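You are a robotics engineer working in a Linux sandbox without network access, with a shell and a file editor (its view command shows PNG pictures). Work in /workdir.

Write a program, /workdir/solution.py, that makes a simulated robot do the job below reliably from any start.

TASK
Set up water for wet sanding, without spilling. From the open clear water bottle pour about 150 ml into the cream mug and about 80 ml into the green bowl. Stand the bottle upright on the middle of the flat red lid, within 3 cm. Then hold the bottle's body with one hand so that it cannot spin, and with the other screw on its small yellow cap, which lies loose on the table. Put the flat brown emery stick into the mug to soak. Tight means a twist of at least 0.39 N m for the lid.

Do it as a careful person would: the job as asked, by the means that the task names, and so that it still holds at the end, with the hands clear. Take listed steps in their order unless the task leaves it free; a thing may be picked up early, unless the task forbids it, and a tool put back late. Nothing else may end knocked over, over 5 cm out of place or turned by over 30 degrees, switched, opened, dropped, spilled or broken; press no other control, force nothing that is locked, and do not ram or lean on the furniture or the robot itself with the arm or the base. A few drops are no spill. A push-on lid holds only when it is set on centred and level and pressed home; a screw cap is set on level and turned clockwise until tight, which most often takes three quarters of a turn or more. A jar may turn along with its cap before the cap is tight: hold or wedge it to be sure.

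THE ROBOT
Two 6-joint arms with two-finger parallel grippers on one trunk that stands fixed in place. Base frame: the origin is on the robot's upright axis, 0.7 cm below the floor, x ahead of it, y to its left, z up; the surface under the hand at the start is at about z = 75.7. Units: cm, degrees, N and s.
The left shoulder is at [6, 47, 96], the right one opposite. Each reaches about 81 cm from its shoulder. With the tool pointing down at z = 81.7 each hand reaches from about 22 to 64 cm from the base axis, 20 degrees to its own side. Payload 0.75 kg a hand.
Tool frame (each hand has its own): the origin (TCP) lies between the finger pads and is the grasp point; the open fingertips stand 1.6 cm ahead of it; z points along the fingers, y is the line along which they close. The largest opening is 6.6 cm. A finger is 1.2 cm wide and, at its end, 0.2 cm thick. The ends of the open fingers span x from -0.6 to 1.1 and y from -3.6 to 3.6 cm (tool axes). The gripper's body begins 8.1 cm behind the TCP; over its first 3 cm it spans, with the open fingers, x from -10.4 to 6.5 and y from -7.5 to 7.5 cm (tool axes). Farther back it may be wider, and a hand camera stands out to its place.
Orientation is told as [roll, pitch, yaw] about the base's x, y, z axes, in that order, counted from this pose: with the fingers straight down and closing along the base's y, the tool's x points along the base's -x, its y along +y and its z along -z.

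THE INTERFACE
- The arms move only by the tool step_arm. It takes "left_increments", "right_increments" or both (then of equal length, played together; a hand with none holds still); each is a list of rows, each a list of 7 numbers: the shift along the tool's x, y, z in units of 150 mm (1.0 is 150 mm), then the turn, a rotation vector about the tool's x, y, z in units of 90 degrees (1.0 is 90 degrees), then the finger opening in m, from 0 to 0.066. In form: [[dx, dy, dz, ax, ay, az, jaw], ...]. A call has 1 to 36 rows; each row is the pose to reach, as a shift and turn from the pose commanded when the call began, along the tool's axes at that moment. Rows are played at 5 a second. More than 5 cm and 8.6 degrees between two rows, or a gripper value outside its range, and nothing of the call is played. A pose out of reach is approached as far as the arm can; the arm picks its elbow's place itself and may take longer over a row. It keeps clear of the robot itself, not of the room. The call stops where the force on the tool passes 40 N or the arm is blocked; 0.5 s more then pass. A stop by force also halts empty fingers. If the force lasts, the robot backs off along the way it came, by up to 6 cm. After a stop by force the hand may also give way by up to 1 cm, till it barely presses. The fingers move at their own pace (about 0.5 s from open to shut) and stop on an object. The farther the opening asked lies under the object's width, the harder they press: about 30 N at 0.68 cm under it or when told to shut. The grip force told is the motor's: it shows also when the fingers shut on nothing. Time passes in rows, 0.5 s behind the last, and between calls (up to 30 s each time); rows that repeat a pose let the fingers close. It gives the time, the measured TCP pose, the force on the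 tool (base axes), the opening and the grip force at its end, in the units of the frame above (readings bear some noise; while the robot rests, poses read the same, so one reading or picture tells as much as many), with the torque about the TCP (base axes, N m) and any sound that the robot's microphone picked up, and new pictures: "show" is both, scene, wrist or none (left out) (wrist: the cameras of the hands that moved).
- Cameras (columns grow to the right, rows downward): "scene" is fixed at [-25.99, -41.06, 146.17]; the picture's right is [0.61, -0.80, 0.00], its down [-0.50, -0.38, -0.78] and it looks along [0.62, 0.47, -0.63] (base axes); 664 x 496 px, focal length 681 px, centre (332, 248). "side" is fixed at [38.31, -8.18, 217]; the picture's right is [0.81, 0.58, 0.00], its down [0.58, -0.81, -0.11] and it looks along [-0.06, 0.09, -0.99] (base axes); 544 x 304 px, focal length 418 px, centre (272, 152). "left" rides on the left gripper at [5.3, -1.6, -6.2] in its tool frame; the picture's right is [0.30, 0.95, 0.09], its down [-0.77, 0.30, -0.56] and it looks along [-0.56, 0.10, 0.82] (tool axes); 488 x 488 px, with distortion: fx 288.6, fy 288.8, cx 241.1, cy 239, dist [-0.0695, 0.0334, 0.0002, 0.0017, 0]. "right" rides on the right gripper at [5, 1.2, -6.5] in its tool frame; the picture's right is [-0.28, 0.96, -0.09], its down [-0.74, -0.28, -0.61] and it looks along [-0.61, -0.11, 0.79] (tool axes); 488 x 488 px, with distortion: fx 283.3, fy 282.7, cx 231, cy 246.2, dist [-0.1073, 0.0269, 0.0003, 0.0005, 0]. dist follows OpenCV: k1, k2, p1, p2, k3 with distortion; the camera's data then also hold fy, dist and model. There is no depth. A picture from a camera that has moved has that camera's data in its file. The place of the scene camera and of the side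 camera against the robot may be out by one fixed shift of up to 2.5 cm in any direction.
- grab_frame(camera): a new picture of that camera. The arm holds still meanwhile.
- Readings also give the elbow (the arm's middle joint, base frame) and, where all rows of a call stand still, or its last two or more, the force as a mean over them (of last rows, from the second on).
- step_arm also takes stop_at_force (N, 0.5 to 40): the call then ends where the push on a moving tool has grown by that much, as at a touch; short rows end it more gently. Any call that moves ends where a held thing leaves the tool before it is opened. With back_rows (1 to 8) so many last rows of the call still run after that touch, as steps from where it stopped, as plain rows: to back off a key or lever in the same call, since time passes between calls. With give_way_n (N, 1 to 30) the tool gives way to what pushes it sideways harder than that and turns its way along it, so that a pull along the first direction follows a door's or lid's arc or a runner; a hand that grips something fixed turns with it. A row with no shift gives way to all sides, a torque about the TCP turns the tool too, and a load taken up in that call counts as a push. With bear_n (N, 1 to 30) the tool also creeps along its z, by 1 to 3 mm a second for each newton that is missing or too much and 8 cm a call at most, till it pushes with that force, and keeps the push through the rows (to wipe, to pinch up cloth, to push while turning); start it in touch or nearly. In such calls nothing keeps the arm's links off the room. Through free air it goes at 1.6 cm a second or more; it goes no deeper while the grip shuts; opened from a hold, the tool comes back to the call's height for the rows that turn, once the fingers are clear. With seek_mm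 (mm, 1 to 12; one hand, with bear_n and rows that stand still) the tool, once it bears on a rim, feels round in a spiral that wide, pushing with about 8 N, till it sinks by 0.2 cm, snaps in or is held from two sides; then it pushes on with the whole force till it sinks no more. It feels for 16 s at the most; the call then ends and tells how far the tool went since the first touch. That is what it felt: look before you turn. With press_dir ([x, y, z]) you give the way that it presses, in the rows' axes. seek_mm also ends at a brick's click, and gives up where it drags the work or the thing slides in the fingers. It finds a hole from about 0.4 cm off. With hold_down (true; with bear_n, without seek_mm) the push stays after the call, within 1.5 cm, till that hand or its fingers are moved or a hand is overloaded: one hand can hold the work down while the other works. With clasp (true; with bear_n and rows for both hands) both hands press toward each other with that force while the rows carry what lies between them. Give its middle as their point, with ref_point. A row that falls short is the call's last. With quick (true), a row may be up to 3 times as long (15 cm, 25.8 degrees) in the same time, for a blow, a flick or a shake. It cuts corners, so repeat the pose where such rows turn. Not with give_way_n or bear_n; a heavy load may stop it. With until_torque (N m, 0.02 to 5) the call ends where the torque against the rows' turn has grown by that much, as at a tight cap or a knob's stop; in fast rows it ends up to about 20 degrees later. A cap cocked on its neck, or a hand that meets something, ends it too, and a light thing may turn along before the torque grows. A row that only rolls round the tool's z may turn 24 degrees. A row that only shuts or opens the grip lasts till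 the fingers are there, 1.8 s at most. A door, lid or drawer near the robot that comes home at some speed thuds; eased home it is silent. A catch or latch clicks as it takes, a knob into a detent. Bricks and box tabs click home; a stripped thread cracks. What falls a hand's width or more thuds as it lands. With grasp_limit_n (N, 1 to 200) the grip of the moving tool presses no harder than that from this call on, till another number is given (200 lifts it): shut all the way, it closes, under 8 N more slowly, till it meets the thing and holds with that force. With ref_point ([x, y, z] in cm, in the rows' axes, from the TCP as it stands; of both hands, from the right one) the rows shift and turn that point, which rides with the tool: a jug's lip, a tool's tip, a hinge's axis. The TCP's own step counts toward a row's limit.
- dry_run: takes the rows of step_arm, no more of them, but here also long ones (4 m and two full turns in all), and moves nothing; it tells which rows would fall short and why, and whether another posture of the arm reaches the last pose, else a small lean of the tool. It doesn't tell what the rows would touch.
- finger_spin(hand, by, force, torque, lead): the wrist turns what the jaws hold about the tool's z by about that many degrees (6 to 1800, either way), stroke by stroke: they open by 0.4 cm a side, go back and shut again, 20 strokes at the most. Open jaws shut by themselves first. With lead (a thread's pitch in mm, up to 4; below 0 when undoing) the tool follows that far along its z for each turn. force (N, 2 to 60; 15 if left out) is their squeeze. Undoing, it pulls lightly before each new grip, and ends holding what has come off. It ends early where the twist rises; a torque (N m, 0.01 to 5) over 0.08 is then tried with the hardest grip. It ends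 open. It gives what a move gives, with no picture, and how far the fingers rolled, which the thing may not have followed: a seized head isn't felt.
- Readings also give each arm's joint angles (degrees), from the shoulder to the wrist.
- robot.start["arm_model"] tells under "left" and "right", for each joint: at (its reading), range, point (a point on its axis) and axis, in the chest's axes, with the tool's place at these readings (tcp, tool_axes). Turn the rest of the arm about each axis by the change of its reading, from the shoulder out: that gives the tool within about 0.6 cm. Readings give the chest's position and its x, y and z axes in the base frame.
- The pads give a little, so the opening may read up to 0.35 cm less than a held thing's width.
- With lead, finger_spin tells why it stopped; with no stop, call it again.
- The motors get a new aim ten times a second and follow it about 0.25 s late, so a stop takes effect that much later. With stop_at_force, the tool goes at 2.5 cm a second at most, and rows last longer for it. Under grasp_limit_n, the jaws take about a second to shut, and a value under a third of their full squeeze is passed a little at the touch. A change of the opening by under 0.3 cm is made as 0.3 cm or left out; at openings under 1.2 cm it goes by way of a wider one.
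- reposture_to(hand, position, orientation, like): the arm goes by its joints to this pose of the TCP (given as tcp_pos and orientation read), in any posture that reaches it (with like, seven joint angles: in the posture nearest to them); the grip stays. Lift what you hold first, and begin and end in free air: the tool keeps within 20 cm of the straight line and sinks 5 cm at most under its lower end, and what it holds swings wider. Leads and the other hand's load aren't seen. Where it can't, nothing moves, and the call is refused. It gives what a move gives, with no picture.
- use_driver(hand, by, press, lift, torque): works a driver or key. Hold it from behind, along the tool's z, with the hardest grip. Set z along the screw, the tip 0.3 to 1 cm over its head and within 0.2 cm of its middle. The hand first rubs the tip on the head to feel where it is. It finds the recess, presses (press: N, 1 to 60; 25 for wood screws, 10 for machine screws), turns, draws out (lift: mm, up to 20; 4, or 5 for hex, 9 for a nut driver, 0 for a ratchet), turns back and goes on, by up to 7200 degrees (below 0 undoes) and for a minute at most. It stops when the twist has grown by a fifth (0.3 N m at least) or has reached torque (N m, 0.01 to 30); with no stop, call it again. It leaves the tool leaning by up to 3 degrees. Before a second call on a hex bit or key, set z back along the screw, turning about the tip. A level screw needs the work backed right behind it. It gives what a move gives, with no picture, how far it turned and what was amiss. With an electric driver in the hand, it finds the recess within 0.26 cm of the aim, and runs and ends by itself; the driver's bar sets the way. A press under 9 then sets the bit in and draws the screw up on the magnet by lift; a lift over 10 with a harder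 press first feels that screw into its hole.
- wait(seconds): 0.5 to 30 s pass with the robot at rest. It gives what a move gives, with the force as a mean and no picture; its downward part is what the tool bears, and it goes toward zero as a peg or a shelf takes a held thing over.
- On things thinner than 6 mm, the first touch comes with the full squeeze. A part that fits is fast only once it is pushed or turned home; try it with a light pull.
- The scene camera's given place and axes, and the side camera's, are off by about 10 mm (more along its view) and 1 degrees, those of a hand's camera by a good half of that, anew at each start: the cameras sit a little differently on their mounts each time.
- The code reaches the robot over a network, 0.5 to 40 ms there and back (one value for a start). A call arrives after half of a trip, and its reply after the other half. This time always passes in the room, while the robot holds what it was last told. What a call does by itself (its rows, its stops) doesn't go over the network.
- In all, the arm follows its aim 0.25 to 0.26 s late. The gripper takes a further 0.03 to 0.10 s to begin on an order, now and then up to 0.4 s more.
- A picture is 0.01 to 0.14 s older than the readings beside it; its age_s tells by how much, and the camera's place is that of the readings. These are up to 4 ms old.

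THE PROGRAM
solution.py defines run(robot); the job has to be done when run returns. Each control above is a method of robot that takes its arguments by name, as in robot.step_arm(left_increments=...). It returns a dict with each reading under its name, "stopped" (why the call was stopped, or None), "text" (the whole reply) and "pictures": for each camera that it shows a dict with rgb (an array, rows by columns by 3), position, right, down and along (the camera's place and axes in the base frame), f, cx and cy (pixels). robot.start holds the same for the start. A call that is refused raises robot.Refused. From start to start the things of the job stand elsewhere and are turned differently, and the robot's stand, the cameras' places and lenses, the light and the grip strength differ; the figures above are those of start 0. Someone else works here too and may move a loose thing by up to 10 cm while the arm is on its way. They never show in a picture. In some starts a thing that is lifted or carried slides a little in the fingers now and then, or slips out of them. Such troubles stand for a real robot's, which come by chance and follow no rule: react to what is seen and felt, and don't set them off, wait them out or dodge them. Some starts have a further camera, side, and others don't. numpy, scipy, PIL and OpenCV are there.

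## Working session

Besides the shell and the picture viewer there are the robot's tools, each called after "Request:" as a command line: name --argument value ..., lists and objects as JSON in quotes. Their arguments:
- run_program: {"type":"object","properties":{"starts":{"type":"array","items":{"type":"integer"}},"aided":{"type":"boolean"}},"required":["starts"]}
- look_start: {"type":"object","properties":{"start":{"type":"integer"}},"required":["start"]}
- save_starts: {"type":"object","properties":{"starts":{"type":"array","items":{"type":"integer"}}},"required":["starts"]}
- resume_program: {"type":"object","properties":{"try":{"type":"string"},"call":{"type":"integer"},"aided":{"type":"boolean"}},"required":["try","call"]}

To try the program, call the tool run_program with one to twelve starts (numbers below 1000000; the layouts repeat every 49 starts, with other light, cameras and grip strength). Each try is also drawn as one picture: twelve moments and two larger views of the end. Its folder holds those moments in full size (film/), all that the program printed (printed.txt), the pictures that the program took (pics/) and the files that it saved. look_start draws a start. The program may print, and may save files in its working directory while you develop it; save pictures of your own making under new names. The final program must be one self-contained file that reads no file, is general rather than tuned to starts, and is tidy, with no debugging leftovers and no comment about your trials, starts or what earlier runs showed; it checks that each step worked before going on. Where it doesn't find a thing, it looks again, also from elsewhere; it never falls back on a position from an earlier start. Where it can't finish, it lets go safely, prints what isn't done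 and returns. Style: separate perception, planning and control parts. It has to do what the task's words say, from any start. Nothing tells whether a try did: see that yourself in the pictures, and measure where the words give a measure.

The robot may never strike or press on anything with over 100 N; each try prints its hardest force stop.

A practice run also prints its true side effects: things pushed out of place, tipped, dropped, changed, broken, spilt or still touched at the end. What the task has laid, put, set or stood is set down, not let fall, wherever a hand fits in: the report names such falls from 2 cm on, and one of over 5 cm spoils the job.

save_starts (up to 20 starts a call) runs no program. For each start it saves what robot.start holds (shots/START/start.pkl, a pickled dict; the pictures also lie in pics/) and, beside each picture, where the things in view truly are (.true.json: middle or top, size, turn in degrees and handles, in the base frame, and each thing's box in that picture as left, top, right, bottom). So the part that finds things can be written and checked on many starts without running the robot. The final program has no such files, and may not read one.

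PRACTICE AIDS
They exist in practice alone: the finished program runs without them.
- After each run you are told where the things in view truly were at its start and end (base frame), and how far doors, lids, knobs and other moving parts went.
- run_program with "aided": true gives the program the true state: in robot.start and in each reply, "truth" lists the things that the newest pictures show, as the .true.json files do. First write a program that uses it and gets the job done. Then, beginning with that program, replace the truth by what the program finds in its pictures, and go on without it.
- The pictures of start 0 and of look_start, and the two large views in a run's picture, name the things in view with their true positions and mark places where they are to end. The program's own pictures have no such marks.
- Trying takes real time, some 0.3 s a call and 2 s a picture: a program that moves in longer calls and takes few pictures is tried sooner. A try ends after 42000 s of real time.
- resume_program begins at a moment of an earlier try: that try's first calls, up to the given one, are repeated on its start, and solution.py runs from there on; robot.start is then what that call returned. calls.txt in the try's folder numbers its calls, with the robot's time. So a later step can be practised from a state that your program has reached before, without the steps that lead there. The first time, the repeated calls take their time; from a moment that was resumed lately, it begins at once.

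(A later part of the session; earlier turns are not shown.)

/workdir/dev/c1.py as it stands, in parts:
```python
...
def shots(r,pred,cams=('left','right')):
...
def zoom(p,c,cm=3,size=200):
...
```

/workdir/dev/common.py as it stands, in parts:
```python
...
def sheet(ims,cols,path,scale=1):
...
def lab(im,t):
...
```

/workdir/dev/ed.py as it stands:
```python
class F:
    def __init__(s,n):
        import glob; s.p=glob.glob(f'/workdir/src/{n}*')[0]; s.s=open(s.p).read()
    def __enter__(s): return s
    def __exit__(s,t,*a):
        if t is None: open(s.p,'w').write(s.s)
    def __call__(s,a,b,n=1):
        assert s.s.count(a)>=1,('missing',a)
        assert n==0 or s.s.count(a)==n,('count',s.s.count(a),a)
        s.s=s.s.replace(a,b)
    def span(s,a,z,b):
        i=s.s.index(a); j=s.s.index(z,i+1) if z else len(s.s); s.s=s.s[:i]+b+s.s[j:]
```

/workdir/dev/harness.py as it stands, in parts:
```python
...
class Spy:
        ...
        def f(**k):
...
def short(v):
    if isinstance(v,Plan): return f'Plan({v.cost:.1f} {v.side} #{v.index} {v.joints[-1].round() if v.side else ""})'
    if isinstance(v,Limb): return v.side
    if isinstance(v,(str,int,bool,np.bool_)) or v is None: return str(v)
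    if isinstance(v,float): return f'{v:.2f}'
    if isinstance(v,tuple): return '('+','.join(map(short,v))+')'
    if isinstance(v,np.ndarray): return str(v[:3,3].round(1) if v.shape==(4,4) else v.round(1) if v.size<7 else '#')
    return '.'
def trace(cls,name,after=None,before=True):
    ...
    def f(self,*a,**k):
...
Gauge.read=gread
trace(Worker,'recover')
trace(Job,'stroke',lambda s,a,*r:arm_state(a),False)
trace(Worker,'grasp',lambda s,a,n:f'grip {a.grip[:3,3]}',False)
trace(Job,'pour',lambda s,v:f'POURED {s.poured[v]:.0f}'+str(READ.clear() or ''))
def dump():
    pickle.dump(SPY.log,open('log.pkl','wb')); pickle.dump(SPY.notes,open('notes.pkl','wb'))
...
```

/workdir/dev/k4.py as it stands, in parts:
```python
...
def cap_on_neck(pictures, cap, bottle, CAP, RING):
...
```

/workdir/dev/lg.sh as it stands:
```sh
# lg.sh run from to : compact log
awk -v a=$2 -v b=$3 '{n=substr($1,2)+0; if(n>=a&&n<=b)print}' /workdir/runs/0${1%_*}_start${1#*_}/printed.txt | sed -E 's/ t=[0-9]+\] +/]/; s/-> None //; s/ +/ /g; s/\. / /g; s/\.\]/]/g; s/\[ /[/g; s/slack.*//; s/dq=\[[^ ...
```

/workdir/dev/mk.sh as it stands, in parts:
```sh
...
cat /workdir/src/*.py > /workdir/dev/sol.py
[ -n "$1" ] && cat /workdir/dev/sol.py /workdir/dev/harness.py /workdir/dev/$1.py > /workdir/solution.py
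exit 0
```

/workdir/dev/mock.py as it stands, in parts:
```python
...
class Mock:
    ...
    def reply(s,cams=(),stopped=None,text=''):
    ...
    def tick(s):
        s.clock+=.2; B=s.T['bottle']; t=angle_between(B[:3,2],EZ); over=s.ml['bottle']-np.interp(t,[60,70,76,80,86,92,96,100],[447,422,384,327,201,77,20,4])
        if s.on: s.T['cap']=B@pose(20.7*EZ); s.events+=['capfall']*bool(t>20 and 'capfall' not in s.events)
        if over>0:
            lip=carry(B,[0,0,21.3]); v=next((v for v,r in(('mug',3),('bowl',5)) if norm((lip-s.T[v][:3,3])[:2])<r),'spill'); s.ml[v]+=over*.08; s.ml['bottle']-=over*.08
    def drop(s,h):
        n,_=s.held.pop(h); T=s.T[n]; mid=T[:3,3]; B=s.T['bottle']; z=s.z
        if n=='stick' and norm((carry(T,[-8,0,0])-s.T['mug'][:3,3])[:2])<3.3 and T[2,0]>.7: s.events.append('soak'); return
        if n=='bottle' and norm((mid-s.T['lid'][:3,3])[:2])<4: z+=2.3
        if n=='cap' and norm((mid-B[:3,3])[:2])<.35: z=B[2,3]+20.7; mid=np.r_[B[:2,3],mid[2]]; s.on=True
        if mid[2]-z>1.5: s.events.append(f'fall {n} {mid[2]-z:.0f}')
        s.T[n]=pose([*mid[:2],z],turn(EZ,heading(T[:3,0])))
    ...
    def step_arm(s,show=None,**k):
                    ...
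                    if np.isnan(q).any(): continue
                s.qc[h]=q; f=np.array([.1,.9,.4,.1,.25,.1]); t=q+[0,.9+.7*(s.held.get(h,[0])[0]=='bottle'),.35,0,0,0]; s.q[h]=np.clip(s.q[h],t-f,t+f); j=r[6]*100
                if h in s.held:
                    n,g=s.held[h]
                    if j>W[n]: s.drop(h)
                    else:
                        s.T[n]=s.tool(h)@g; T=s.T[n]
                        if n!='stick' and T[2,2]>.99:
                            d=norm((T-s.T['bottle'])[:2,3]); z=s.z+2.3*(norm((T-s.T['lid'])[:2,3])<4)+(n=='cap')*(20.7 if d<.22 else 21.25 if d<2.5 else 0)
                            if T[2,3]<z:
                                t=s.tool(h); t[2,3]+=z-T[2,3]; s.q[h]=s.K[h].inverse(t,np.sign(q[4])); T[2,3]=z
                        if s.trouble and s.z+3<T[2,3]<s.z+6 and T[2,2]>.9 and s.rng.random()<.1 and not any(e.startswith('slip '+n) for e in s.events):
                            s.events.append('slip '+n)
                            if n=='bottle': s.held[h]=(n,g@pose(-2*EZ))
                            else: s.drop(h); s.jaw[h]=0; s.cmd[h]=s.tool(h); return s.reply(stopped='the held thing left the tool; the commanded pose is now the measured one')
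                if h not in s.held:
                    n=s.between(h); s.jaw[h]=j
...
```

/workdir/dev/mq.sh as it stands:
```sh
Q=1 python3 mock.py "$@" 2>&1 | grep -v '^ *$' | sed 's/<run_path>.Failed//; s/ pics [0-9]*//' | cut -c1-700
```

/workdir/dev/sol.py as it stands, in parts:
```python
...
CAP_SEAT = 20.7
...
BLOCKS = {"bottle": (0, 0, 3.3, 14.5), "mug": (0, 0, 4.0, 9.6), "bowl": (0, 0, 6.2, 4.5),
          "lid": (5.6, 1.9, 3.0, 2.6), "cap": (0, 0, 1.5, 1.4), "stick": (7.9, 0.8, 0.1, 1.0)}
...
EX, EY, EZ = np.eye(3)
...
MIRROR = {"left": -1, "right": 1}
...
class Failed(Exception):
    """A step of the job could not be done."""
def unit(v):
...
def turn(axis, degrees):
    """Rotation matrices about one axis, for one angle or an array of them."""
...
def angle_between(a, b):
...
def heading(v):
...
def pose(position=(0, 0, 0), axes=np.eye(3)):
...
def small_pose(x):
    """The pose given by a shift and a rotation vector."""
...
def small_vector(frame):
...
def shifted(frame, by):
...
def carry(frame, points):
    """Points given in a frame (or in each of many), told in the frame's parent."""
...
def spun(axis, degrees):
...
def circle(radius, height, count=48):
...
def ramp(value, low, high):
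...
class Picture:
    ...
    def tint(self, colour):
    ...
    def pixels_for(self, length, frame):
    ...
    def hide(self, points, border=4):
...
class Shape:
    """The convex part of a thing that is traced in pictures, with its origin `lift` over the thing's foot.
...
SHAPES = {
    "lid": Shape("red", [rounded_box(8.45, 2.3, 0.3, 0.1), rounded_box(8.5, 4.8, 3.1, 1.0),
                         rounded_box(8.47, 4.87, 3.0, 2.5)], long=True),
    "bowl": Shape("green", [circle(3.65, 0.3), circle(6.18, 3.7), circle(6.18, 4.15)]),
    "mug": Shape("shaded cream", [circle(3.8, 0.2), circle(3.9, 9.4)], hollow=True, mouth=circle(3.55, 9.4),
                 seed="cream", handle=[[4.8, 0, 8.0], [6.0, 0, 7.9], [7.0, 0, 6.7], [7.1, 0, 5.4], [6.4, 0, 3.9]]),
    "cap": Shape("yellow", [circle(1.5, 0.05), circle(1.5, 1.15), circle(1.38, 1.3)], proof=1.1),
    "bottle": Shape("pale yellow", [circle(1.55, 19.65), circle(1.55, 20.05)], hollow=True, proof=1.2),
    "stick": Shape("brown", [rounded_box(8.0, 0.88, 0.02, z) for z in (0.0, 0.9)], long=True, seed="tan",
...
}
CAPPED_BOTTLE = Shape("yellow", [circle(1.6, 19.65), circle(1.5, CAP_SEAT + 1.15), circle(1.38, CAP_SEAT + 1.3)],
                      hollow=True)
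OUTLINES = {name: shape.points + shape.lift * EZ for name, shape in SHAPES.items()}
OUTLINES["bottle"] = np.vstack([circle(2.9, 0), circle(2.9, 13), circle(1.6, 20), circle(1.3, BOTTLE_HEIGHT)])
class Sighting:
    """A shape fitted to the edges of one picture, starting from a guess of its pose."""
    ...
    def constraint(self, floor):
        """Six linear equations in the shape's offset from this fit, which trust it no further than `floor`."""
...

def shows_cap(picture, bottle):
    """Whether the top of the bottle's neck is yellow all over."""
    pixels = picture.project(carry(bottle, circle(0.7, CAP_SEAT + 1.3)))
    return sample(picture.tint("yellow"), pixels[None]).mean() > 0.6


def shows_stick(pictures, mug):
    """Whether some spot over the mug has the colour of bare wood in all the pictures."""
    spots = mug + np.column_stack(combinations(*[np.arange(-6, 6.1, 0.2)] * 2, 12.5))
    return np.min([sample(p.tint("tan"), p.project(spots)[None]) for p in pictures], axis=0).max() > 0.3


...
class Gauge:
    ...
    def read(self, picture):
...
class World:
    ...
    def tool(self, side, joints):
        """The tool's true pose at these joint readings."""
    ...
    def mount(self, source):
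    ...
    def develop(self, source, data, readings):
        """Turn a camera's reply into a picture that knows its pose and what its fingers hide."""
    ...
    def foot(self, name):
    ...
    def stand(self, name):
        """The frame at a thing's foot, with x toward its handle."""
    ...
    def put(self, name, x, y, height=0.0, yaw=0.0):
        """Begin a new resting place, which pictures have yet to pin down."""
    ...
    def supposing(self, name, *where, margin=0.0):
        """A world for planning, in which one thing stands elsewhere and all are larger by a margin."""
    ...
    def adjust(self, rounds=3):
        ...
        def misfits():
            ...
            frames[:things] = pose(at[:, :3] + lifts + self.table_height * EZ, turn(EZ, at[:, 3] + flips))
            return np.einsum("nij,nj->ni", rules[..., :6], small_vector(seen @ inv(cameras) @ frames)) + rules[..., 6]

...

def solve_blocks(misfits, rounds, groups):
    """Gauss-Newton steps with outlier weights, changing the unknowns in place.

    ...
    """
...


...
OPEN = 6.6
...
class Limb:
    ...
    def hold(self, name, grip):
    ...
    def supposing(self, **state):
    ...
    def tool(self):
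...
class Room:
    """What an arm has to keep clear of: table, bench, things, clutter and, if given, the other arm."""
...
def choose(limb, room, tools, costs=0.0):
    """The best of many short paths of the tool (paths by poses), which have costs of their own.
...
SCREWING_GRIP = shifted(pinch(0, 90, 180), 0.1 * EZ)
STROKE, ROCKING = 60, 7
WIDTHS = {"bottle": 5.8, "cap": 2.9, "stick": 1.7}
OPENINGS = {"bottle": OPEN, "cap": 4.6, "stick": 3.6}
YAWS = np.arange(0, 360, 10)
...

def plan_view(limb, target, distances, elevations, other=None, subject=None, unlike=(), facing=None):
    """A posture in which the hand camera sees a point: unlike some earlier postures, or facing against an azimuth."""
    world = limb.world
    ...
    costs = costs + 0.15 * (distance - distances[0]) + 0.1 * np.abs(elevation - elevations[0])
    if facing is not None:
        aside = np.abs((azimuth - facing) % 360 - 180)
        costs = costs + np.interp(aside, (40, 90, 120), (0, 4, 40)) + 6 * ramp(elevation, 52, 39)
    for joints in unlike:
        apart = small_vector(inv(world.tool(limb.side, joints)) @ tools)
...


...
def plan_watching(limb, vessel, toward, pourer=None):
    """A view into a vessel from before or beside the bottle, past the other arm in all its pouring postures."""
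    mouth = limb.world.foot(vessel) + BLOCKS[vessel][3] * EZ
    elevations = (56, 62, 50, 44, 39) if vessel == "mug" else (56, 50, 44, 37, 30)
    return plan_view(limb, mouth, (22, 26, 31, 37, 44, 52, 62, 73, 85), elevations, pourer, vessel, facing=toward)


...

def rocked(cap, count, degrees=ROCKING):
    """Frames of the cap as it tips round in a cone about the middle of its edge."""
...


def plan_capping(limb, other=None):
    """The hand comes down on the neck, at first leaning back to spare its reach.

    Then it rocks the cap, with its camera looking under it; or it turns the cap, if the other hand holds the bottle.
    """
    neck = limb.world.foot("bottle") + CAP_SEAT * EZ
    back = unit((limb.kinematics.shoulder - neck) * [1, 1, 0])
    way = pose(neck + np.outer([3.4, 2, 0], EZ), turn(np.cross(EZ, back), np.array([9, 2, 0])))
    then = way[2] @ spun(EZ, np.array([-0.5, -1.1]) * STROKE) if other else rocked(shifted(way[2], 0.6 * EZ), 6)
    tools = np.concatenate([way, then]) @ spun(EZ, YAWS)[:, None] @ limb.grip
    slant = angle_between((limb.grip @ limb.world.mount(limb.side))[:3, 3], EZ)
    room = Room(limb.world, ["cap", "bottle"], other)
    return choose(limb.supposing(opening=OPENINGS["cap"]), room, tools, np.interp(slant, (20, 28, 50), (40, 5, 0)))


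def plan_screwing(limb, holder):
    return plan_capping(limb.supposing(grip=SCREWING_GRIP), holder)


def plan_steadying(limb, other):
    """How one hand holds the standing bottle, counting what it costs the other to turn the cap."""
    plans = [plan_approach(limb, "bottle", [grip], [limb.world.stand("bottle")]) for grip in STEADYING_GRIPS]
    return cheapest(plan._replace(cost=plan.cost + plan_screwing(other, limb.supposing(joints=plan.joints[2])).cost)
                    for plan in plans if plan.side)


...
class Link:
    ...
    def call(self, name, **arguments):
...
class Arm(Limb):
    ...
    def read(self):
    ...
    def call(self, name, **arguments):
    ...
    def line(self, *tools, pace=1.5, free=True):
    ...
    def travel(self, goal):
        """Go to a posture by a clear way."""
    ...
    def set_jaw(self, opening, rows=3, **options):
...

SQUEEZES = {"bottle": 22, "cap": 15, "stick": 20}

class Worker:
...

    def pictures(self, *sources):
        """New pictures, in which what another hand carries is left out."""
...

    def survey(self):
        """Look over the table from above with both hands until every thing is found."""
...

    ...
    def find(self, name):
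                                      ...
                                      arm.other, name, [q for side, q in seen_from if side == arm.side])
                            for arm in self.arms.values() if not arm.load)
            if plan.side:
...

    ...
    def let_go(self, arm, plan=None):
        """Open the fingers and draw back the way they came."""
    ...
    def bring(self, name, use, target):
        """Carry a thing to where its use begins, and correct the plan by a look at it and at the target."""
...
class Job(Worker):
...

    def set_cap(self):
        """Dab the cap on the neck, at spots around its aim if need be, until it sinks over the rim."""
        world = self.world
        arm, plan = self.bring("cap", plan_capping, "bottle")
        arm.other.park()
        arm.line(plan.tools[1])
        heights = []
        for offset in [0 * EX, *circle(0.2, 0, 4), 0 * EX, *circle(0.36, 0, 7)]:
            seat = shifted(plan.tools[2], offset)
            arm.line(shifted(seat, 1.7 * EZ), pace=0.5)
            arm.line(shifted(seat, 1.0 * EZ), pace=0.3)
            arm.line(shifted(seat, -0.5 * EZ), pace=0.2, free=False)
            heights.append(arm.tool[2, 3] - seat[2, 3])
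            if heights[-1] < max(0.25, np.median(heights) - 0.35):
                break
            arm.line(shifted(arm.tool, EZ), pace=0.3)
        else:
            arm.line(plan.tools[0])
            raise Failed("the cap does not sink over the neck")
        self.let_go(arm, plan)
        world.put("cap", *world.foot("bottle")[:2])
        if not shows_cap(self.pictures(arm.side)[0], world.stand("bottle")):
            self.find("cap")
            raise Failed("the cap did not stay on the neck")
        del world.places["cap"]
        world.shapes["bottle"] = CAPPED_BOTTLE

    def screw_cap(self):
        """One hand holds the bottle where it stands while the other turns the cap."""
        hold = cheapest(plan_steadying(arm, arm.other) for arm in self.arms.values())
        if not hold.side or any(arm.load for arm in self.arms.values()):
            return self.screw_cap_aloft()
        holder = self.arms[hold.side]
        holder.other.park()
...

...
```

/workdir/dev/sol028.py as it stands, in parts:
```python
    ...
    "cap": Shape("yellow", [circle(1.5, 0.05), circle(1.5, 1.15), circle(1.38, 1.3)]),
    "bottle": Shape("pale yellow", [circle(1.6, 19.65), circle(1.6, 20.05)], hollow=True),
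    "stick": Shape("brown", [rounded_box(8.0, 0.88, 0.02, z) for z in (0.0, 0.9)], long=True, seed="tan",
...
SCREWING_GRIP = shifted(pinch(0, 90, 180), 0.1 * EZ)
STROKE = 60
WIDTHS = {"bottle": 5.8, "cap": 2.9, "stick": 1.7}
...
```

```bash
cd /workdir/dev; python3 - <<'EOF'
from ed import F
with F('20') as f:
    f('''    "cap": Shape("yellow", [circle(1.5, 0.05), circle(1.5, 1.15), circle(1.38, 1.3)], proof=1.1),''','''    "cap": Shape("yellow", [circle(1.57, 0.03), circle(1.53, 1.15), circle(1.4, 1.32)], proof=1.1),''')
    f('[circle(1.55, 19.65), circle(1.55, 20.05)]','[circle(1.6, 19.65), circle(1.6, 20.05)]')
    f('circle(1.5, CAP_SEAT + 1.15), circle(1.38, CAP_SEAT + 1.3)],','circle(1.53, CAP_SEAT + 1), circle(1.4, CAP_SEAT + 1.15)],')
    f('''OUTLINES = {name''','''PINCHED_CAP = copy.copy(SHAPES["cap"])
PINCHED_CAP.spread = np.array([5, 5, 1, 8, 8, 0.01])
OUTLINES = {name''')
    f.span('def shows_cap','def shows_stick','')
with F('30') as f:
    f('''def solve_blocks(''','''def cap_on_neck(pictures, expected, bottle):
    """The frame at the cap's foot, counted from its seat, by how it lies to the neck ring in each of the pictures."""
    found, ring = [], SHAPES["bottle"]
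    for picture in pictures:
        reach = picture.pixels_for(0.9, expected)
        pair = [Sighting(picture, PINCHED_CAP, expected @ pose(PINCHED_CAP.lift * EZ), reach)]
        picture.hide(carry(pair[0].frame, PINCHED_CAP.points), 1)
        pair.append(Sighting(picture, ring, bottle @ pose(ring.lift * EZ), reach))
        found += pair * all(sighting.good for sighting in pair)
    if not found:
        raise Failed("the cap is not seen at the neck")
    change, slack, view = np.zeros((1, 6)), np.zeros((len(found) // 2, 3)), np.arange(len(found)) // 2
    rules = np.array([sighting.constraint(np.repeat([0.02, 1], 3)) for sighting in found])

    def misfits():
        frames = [expected @ small_pose(change[0]) @ pose(PINCHED_CAP.lift * EZ), bottle @ pose(ring.lift * EZ)]
        return breaches(rules, inv([s.frame for s in found]) @ shifted(np.array(frames * len(slack)), slack[view]))

    solve_blocks(misfits, 6, [(change, 0 * view, 0, [0.5, 0.5, 0.5, 3, 8, 0.01]), (slack, view, 0, 0.3)])
    return shifted(expected @ small_pose(change[0]), -carry(bottle, CAP_SEAT * EZ))


def is_seated(cap):
    """Whether the cap's edge is well under the rim all round."""
    return carry(cap, circle(1.4, 0))[:, 2].max() < 0.2 and norm(cap[:2, 3]) < 0.5


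def breaches(rules, offsets):
    """How far the offsets of shapes from their sightings break those sightings' constraints."""
    return np.einsum("nij,nj->ni", rules[..., :6], small_vector(offsets)) + rules[..., 6]


def solve_blocks(''')
    f('''            return np.einsum("nij,nj->ni", rules[..., :6], small_vector(seen @ inv(cameras) @ frames)) + rules[..., 6]''','''            return breaches(rules, seen @ inv(cameras) @ frames)''')
with F('60') as f:
    f.span('def rocked','def plan_screwing','''def plan_capping(limb, other=None):
    """The hand comes down on the neck, at first leaning back to spare its reach, with its camera looking under the cap.

    If the other hand holds the bottle, a stroke of screwing follows.
    """
    neck = limb.world.foot("bottle") + CAP_SEAT * EZ
    back = unit((limb.kinematics.shoulder - neck) * [1, 1, 0])
    way = pose(neck + np.outer([3.4, 2, 0], EZ), turn(np.cross(EZ, back), np.array([9, 2, 0])))
    tools = way @ spun(EZ, YAWS)[:, None] @ limb.grip
    if other:
        tools = np.concatenate([tools, tools[:, 2:] @ spun(EZ, np.array([0.5, 1.1]) * STROKE)], axis=1)
    slant = angle_between((limb.grip @ limb.world.mount(limb.side))[:3, 3], EZ)
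    room = Room(limb.world, ["cap", "bottle"], other)
    return choose(limb.supposing(opening=OPENINGS["cap"]), room, tools, np.interp(slant, (20, 27, 50), (40, 4, 0)))


def plan_side_view(limb, capper):
    """A level view of the neck, across that of the hand which holds the cap."""
    neck = limb.world.foot("bottle") + CAP_SEAT * EZ
    closing = heading(capper.tool[-1, :3, 1])
    return plan_view(limb, neck, (17, 21, 26, 34, 45, 58, 72), (2, 8, 15), capper,
                     taste=lambda azimuth, _: 6 * np.abs(np.sin(np.radians(azimuth - closing))))


''')
    f('STROKE, ROCKING = 60, 7','STROKE = 60')
    f('''unlike=(), facing=None):
    """A posture in which the hand camera sees a point: unlike some earlier postures, or facing against an azimuth."""''','''unlike=(), taste=None):
    """A posture, unlike some earlier ones, in which the hand camera sees a point; `taste` prices the view's angles."""''')
    f('''    if facing is not None:
        aside = np.abs((azimuth - facing) % 360 - 180)
        costs = costs + np.interp(aside, (40, 90, 120), (0, 4, 40)) + 6 * ramp(elevation, 52, 39)
''','''    if taste:
        costs = costs + taste(azimuth, elevation)
''')
    f('''    mouth = limb.world.foot(vessel) + BLOCKS[vessel][3] * EZ
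''','''    def taste(azimuth, elevation):
        aside = np.abs((azimuth - toward) % 360 - 180)
        return np.interp(aside, (40, 90, 120), (0, 4, 40)) + 6 * ramp(elevation, 52, 39)

    mouth = limb.world.foot(vessel) + BLOCKS[vessel][3] * EZ
''')
    f('pourer, vessel, facing=toward)','pourer, vessel, taste=taste)')
with F('80') as f:
    f.span('    def pictures(self','    def survey','''    def snap(self, *sources):
        for picture in self.world.slack:
            picture.tints.clear()
        replies = [(source, self.link.call("grab_frame", camera=source)) for source in sources]
        return [self.world.develop(source, reply["pictures"][source], self.link.readings) for source, reply in replies]

    def pictures(self, *sources):
        """New pictures, in which what another hand carries is left out."""
        pictures = self.snap(*sources)
        for picture, arm in itertools.product(pictures, self.arms.values()):
            if arm.load and arm.side != picture.source:
                picture.hide(carry(arm.held, OUTLINES[arm.load]), 2)
        return pictures

''')
    f('for arm in self.arms.values() if not arm.load)','for arm in self.arms.values() if arm.jaw > 0)')
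    f('"cap": 15, "stick": 20','"cap": 24, "stick": 20')
with F('90') as f:
    f.span('    def set_cap','    def screw_cap(','''    def set_cap(self):
        """One hand sets the cap on the neck while the other looks on from the side."""
        world = self.world
        arm, plan = self.bring("cap", plan_capping, "bottle")
        view = plan_side_view(arm.other, arm.supposing(joints=plan.joints))
        if view.side:
            arm.other.travel(view.joints[0])
        self.dab(arm, plan.tools[1:])
        self.let_go(arm, plan)
        world.put("cap", *world.foot("bottle")[:2])
        if not is_seated(self.cap_offset(world.stand("bottle") @ pose(CAP_SEAT * EZ))):
            raise Failed("the cap did not stay on the neck")
        del world.places["cap"]
        world.shapes["bottle"] = CAPPED_BOTTLE

    def cap_offset(self, expected):
        return cap_on_neck(self.snap(*MIRROR), expected, self.world.stand("bottle"))

    def dab(self, arm, way):
        """Dab the cap on the neck, correcting the aim each time, until it sinks over the rim."""
        arm.line(way[0], shifted(way[1], 1.3 * EZ), pace=0.4)
        way = shifted(way, arm.tool[:3, 3] - self.cap_offset(arm.held)[:3, 3] - way[1, :3, 3])
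        for spot in [*circle(0, 0, 5), *circle(0.15, 0, 7)]:
            arm.line(shifted(way[0], spot), pace=0.5)
            arm.line(shifted(way[1], spot - 0.35 * EZ), pace=0.25, free=False)
            cap = self.cap_offset(arm.held)
            if is_seated(cap):
                return
            way = shifted(way, (spot - cap[:3, 3]) * [0.75, 0.75, 0])
        arm.line(way[0], pace=0.5)
        raise Failed("the cap does not sink over the neck")

''')
s=open('mock.py').read(); s=s.replace('20.7 if d<.22','20.6 if d<.12').replace("B@pose(20.7*EZ)","B@pose(20.6*EZ)").replace("z=B[2,3]+20.7","z=B[2,3]+20.6"); open('mock.py','w').write(s)
s=open('harness.py').read(); s=s.replace("trace(Worker,'recover')","""trace(Worker,'recover')
def cap_true(*a):
    T=SPY.truth
    return f"true {np.subtract(T['cap']['centre'],T['bottle']['centre'])-[0,0,10.7]} {T['cap']['tilt']} {T['bottle']['tilt']}" if T else ''
trace(Job,'cap_offset',cap_true,False)"""); s=s.replace("v[:3,3].round(1) if","v[:3,3].round(2 if abs(v[2,3])<5 else 1) if"); open('harness.py','w').write(s)
EOF
sh mk.sh f0; (sh mq.sh 'range(49)' > /tmp/mq0.txt &) ; python3 - <<'EOF'
from c1 import *
import sol as S
ims=[]
for p in shots('20_152',lambda i,t:405<i<413):
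    m=p.foot['mug']; ims.append(lab(zoom(p,m+[0,0,10],9,420),f'{p.i}')); t=p.rgb; p.rgb=np.uint8(np.dstack([p.tint('tan')]*3)*255); ims.append(zoom(p,m+[0,0,10],9,420))
sheet(ims,4,'/tmp/a.png',.8)
EOF
sh lg.sh 20_152 396 420 'set_jaw|travel'
```

```text
[398]glance(left, mug) -> False bottle [38.5 -9.5 77.6] sc8si10; 
[398]find(mug)
[402]find(mug) bottle [38.5 -9.5 77.6] ; 
[402]bring(stick, ., mug) -> (left,(0.8 left #157)) cpu 3.6
[404]l line([48.1 20.2 101.9]) err=[0.01 -0.04 0.02] [-0.2 -0.3 -0.1] q=[13 23 80 58 80 81] F=[3.4, -1.0, 4.9] jaw=1.7 17.2 
[405]l line([48.1 20.5 95.9], [48.3 21.6 90.4]) err=[-0 -0.05 0.14] [-0.1 0 -0.2] q=[11 32 89 61 72 65] F=[5.2, -1.4, 5.5] jaw=1.7 17.5 
[407]l line([48.9 24.7 92.9]) err=[-0.13 -0.09 -0.1 ] [0.1 0.5 0.1] q=[7 29 89 59 76 67] F=[-1.6, -1.5, -8.7] jaw=3.6 0.0 
[411]find(stick)
```

View /tmp/a.png

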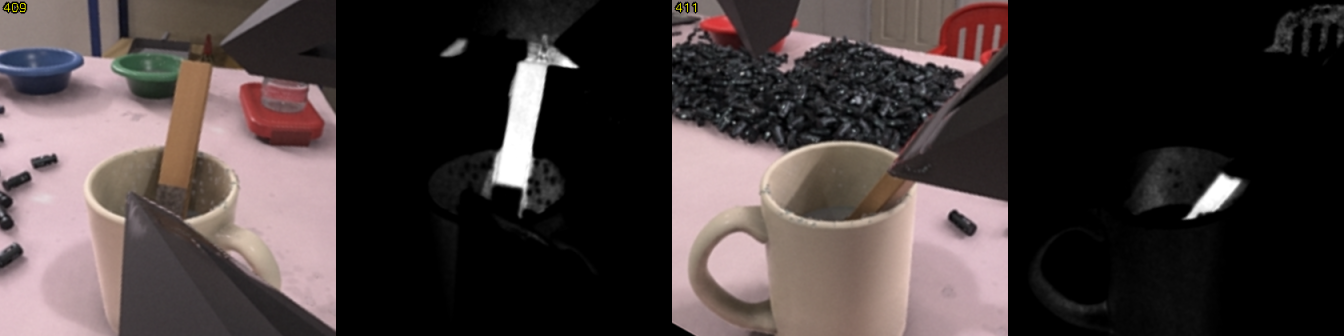

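```bash
cd /workdir/dev; python3 - <<'EOF'
from ed import F
with F('90') as f:
    f('''        arm.hold(None, None).line(plan.tools[3], pace=0.8)
''','''        arm.hold(None, None).line(plan.tools[3], pace=0.8)
        arm.set_jaw(OPEN)
''')
with F('20') as f:
    f('* 2, 12.5))','* 2, (11, 12.5)))')
EOF
ls /workdir/runs/020_start110; tail -c 1500 /workdir/runs/020_start110/printed.txt | head -c 100; sh lg.sh 20_110 150 500 'set_jaw|travel|line\(|stroke|STOP|TEXT' | cut -c1-130
```

```text
calls.txt
film
film.png
log.pkl
notes.pkl
pics
printed.txt
solution.py
                                                                                                    [152]glance(right, bowl) -> False bottle [64.2 -58.1 76.2] ; 
[152]find(bowl)
[164]find(bowl) bottle [64.2 -58.1 76.2] ; 
[164]bring(bottle, ., bowl) -> (right,(11.8 right #148)) 
[167]glance(left, bowl) -> True bottle [64.2 -58.1 76.2] ; 
[259]tip(right, ., .) :0 :0 :0 :0 :0 :0 :0 :0 :0 :0 :0 :0 :0 :0 :0 :0 :0 :0 :0 :0 :0 :0 :0 :0 :0 :0 :0 :0 :0 :0 :0 :0 :0 :0 :0 :0 
[309]tip(right, ., .) :73 :73 :74 :74 :77 :73 :76 :74 :73 :74 :77 :73 :77 :77 :73 :71 :71 :71 :71 :76 :71 :74 :76 :79 :77 cpu 1.4
[313]pour(bowl) POURED 79 cpu 8.5
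[313]stand_bottle()
[313]bring(bottle, ., lid)
[313]take(bottle, .)
[313]take(bottle, .) -> (right,(0.2 right #35)) 
[318]glance(right, lid) -> False bottle [64.2 -58.1 76.2] ; 
[318]find(lid)
[328]find(lid) bottle [64.2 -58.1 76.2] ; 
[328]bring(bottle, ., lid) -> (right,(0.2 right #35)) 
[328]set_down(right, (0.2 right #35))
[332]let_go(right)
[338]glance(right, bottle) -> True bottle [48.2 -56.7 78.5] ri10sc6si8; 
[338]set_cap()
[338]bring(cap, ., bottle)
[338]take(cap, .)
[338]pick_up(cap, (5.6 right #1))
[338]reach(right, cap, (5.6 right #1), 4.60)
[344]glance(right, cap) -> True bottle [48.1 -56.7 78.5] sc7si8; 
[346]glance(right, cap) -> True bottle [48.1 -56.7 78.5] sc7si8; 
[348]reach(right, cap, (5.6 right #1), 4.60) -> True 
[349]grasp(right, cap) grip [0.41 0 2.02] 
[350]take(cap, .) -> (right,(0.3 right #22)) 
[354]glance(right, bottle) -> True bottle [48.1 -56.7 78.4] ri5sc7si8; 
[354]bring(cap, ., bottle) -> (right,(0.3 right #22)) cpu 1.0
[358]let_go(right, (0.3 right #22))
[362]screw_cap()
[362]take(bottle, .)
[362]pick_up(bottle, (0.6 right #0))
[362]reach(right, bottle, (0.6 right #0), 6.60)
[367]glance(right, bottle) -> True bottle [48.2 -56.7 78.4] ri7sc8si10; 
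[369]glance(right, bottle) -> True bottle [48.2 -56.7 78.3] ri9; 
[372]reach(right, bottle, (0.6 right #0), 6.60) -> True 
[373]grasp(right, bottle) grip [0.01 0 10 ] 
[374]take(bottle, .) -> (right,(0.3 right #112)) 
[376]reach(left, bottle, (4.0 left #7), 4.60)
[381]glance(left, bottle) -> True bottle [35.3 13 85.2] le10sc9; 
[383]glance(left, bottle) -> True bottle [35.4 13.2 85.2] le7; 
[385]reach(left, bottle, (4.0 left #7), 4.60) -> True 
[422]let_go(left, (4.0 left #7))
[426]stand_bottle()
[426]bring(bottle, ., lid)
[426]take(bottle, .)
[426]take(bottle, .) -> (right,(0.2 right #25)) 
[431]glance(right, lid) -> False bottle [48.2 -56.6 78.5] ; 
[431]find(lid)
[445]find(lid) bottle [48.2 -56.6 78.5] ; 
[445]bring(bottle, ., lid) -> (right,(0.2 right #25)) cpu 1.1
[445]set_down(right, (0.2 right #25))
[449]let_go(right)
[455]glance(right, bottle) -> True bottle [49.2 -55.8 78.4] ri7sc8; 
[455]soak_stick()
[455]bring(stick, ., mug)
[455]take(stick, .)
[455]pick_up(stick, (5.8 right #4))
[455]reach(right, stick, (5.8 right #4), 3.60)
[460]glance(right, stick) -> True bottle [49.2 -55.8 78.4] sc8si10; 
[462]glance(right, stick) -> True bottle [49.2 -55.8 78.4] sc8si10; 
[470]reach(right, stick, (5.8 right #4), 3.60) -> True 
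[471]grasp(right, stick) grip [5.9 0 2.01] 
[472]take(stick, .) -> (right,(0.8 right #199)) cpu 1.1
[476]glance(right, mug) -> False bottle [49.2 -55.9 78.4] sc8si10; 
[476]find(mug)
[486]find(mug) bottle [49.2 -55.9 78.4] ; 
[486]bring(stick, ., mug) -> (right,(0.8 right #199)) cpu 2.0
```

View /workdir/runs/020_start110/film.png

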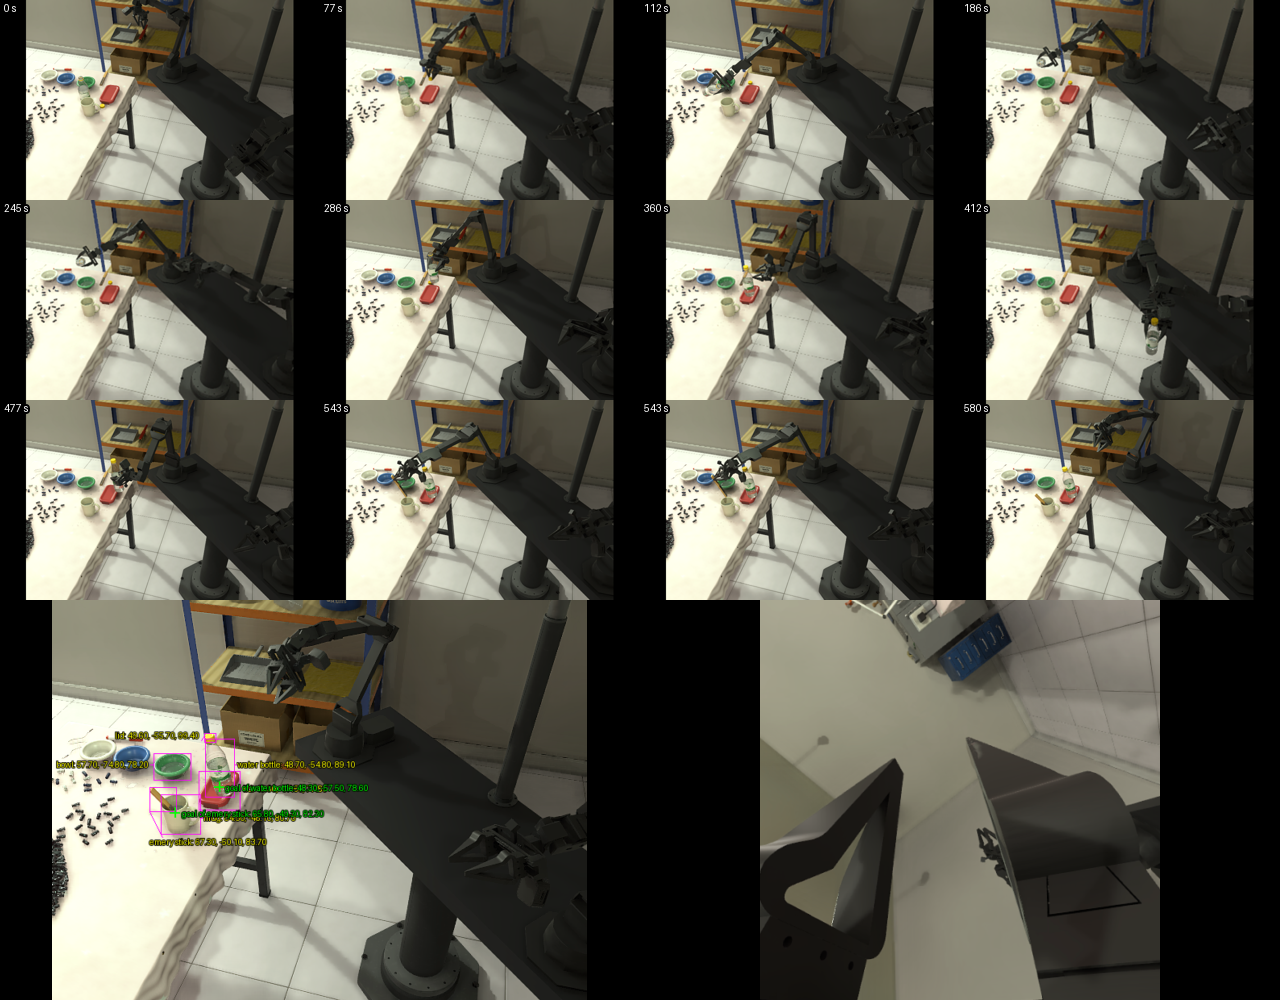

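```bash
cat /tmp/mq0.txt | tail -70; ls /workdir/src /workdir/dev; wc -l /workdir/src/*
```

```text
/workdir/dev:
c1.py
common.py
e1.py
e2.py
e3.py
e4.py
e5.py
e6.py
e7.py
ed.py
edge.py
exp.txt
f0.py
f1.py
f2.py
f3.py
f4.py
f5.py
f6.py
f7.py
f8.py
f9.py
fing.pkl
fing.py
fing2.py
fing3.py
g1.py
g2.py
g3.py
h1.py
h2.py
harness.py
k1.py
k2.py
k3.py
k4.py
lg.sh
mk.sh
mksnap.py
mock.py
mq.sh
objs.py
p1.pkl
p1.py
p2.py
p3.py
p4.py
p5.py
p6.py
p7.py
q1.py
q2.py
q3.py
q4.py
rp.py
sh.py
sn.py
sol.py
sol019.py
sol020.py
sol028.py
sol029.py
t1.py
t2.py
t3.py
t4.py
t5.py
t6.py
t7.py
t8.py
w1.py
w2.py
w3.py
w4.py
w5.py
w6.py
w7.py
xlib.py
ylib.py

/workdir/src:
00_head.py
05_facts.py
10_geometry.py
20_pictures.py
25_water.py
30_world.py
50_room.py
60_moves.py
70_arm.py
80_job.py
90_steps.py
   13 /workdir/src/00_head.py
   24 /workdir/src/05_facts.py
  169 /workdir/src/10_geometry.py
  351 /workdir/src/20_pictures.py
   53 /workdir/src/25_water.py
  303 /workdir/src/30_world.py
  215 /workdir/src/50_room.py
  223 /workdir/src/60_moves.py
  145 /workdir/src/70_arm.py
  230 /workdir/src/80_job.py
  237 /workdir/src/90_steps.py
 1963 total
```

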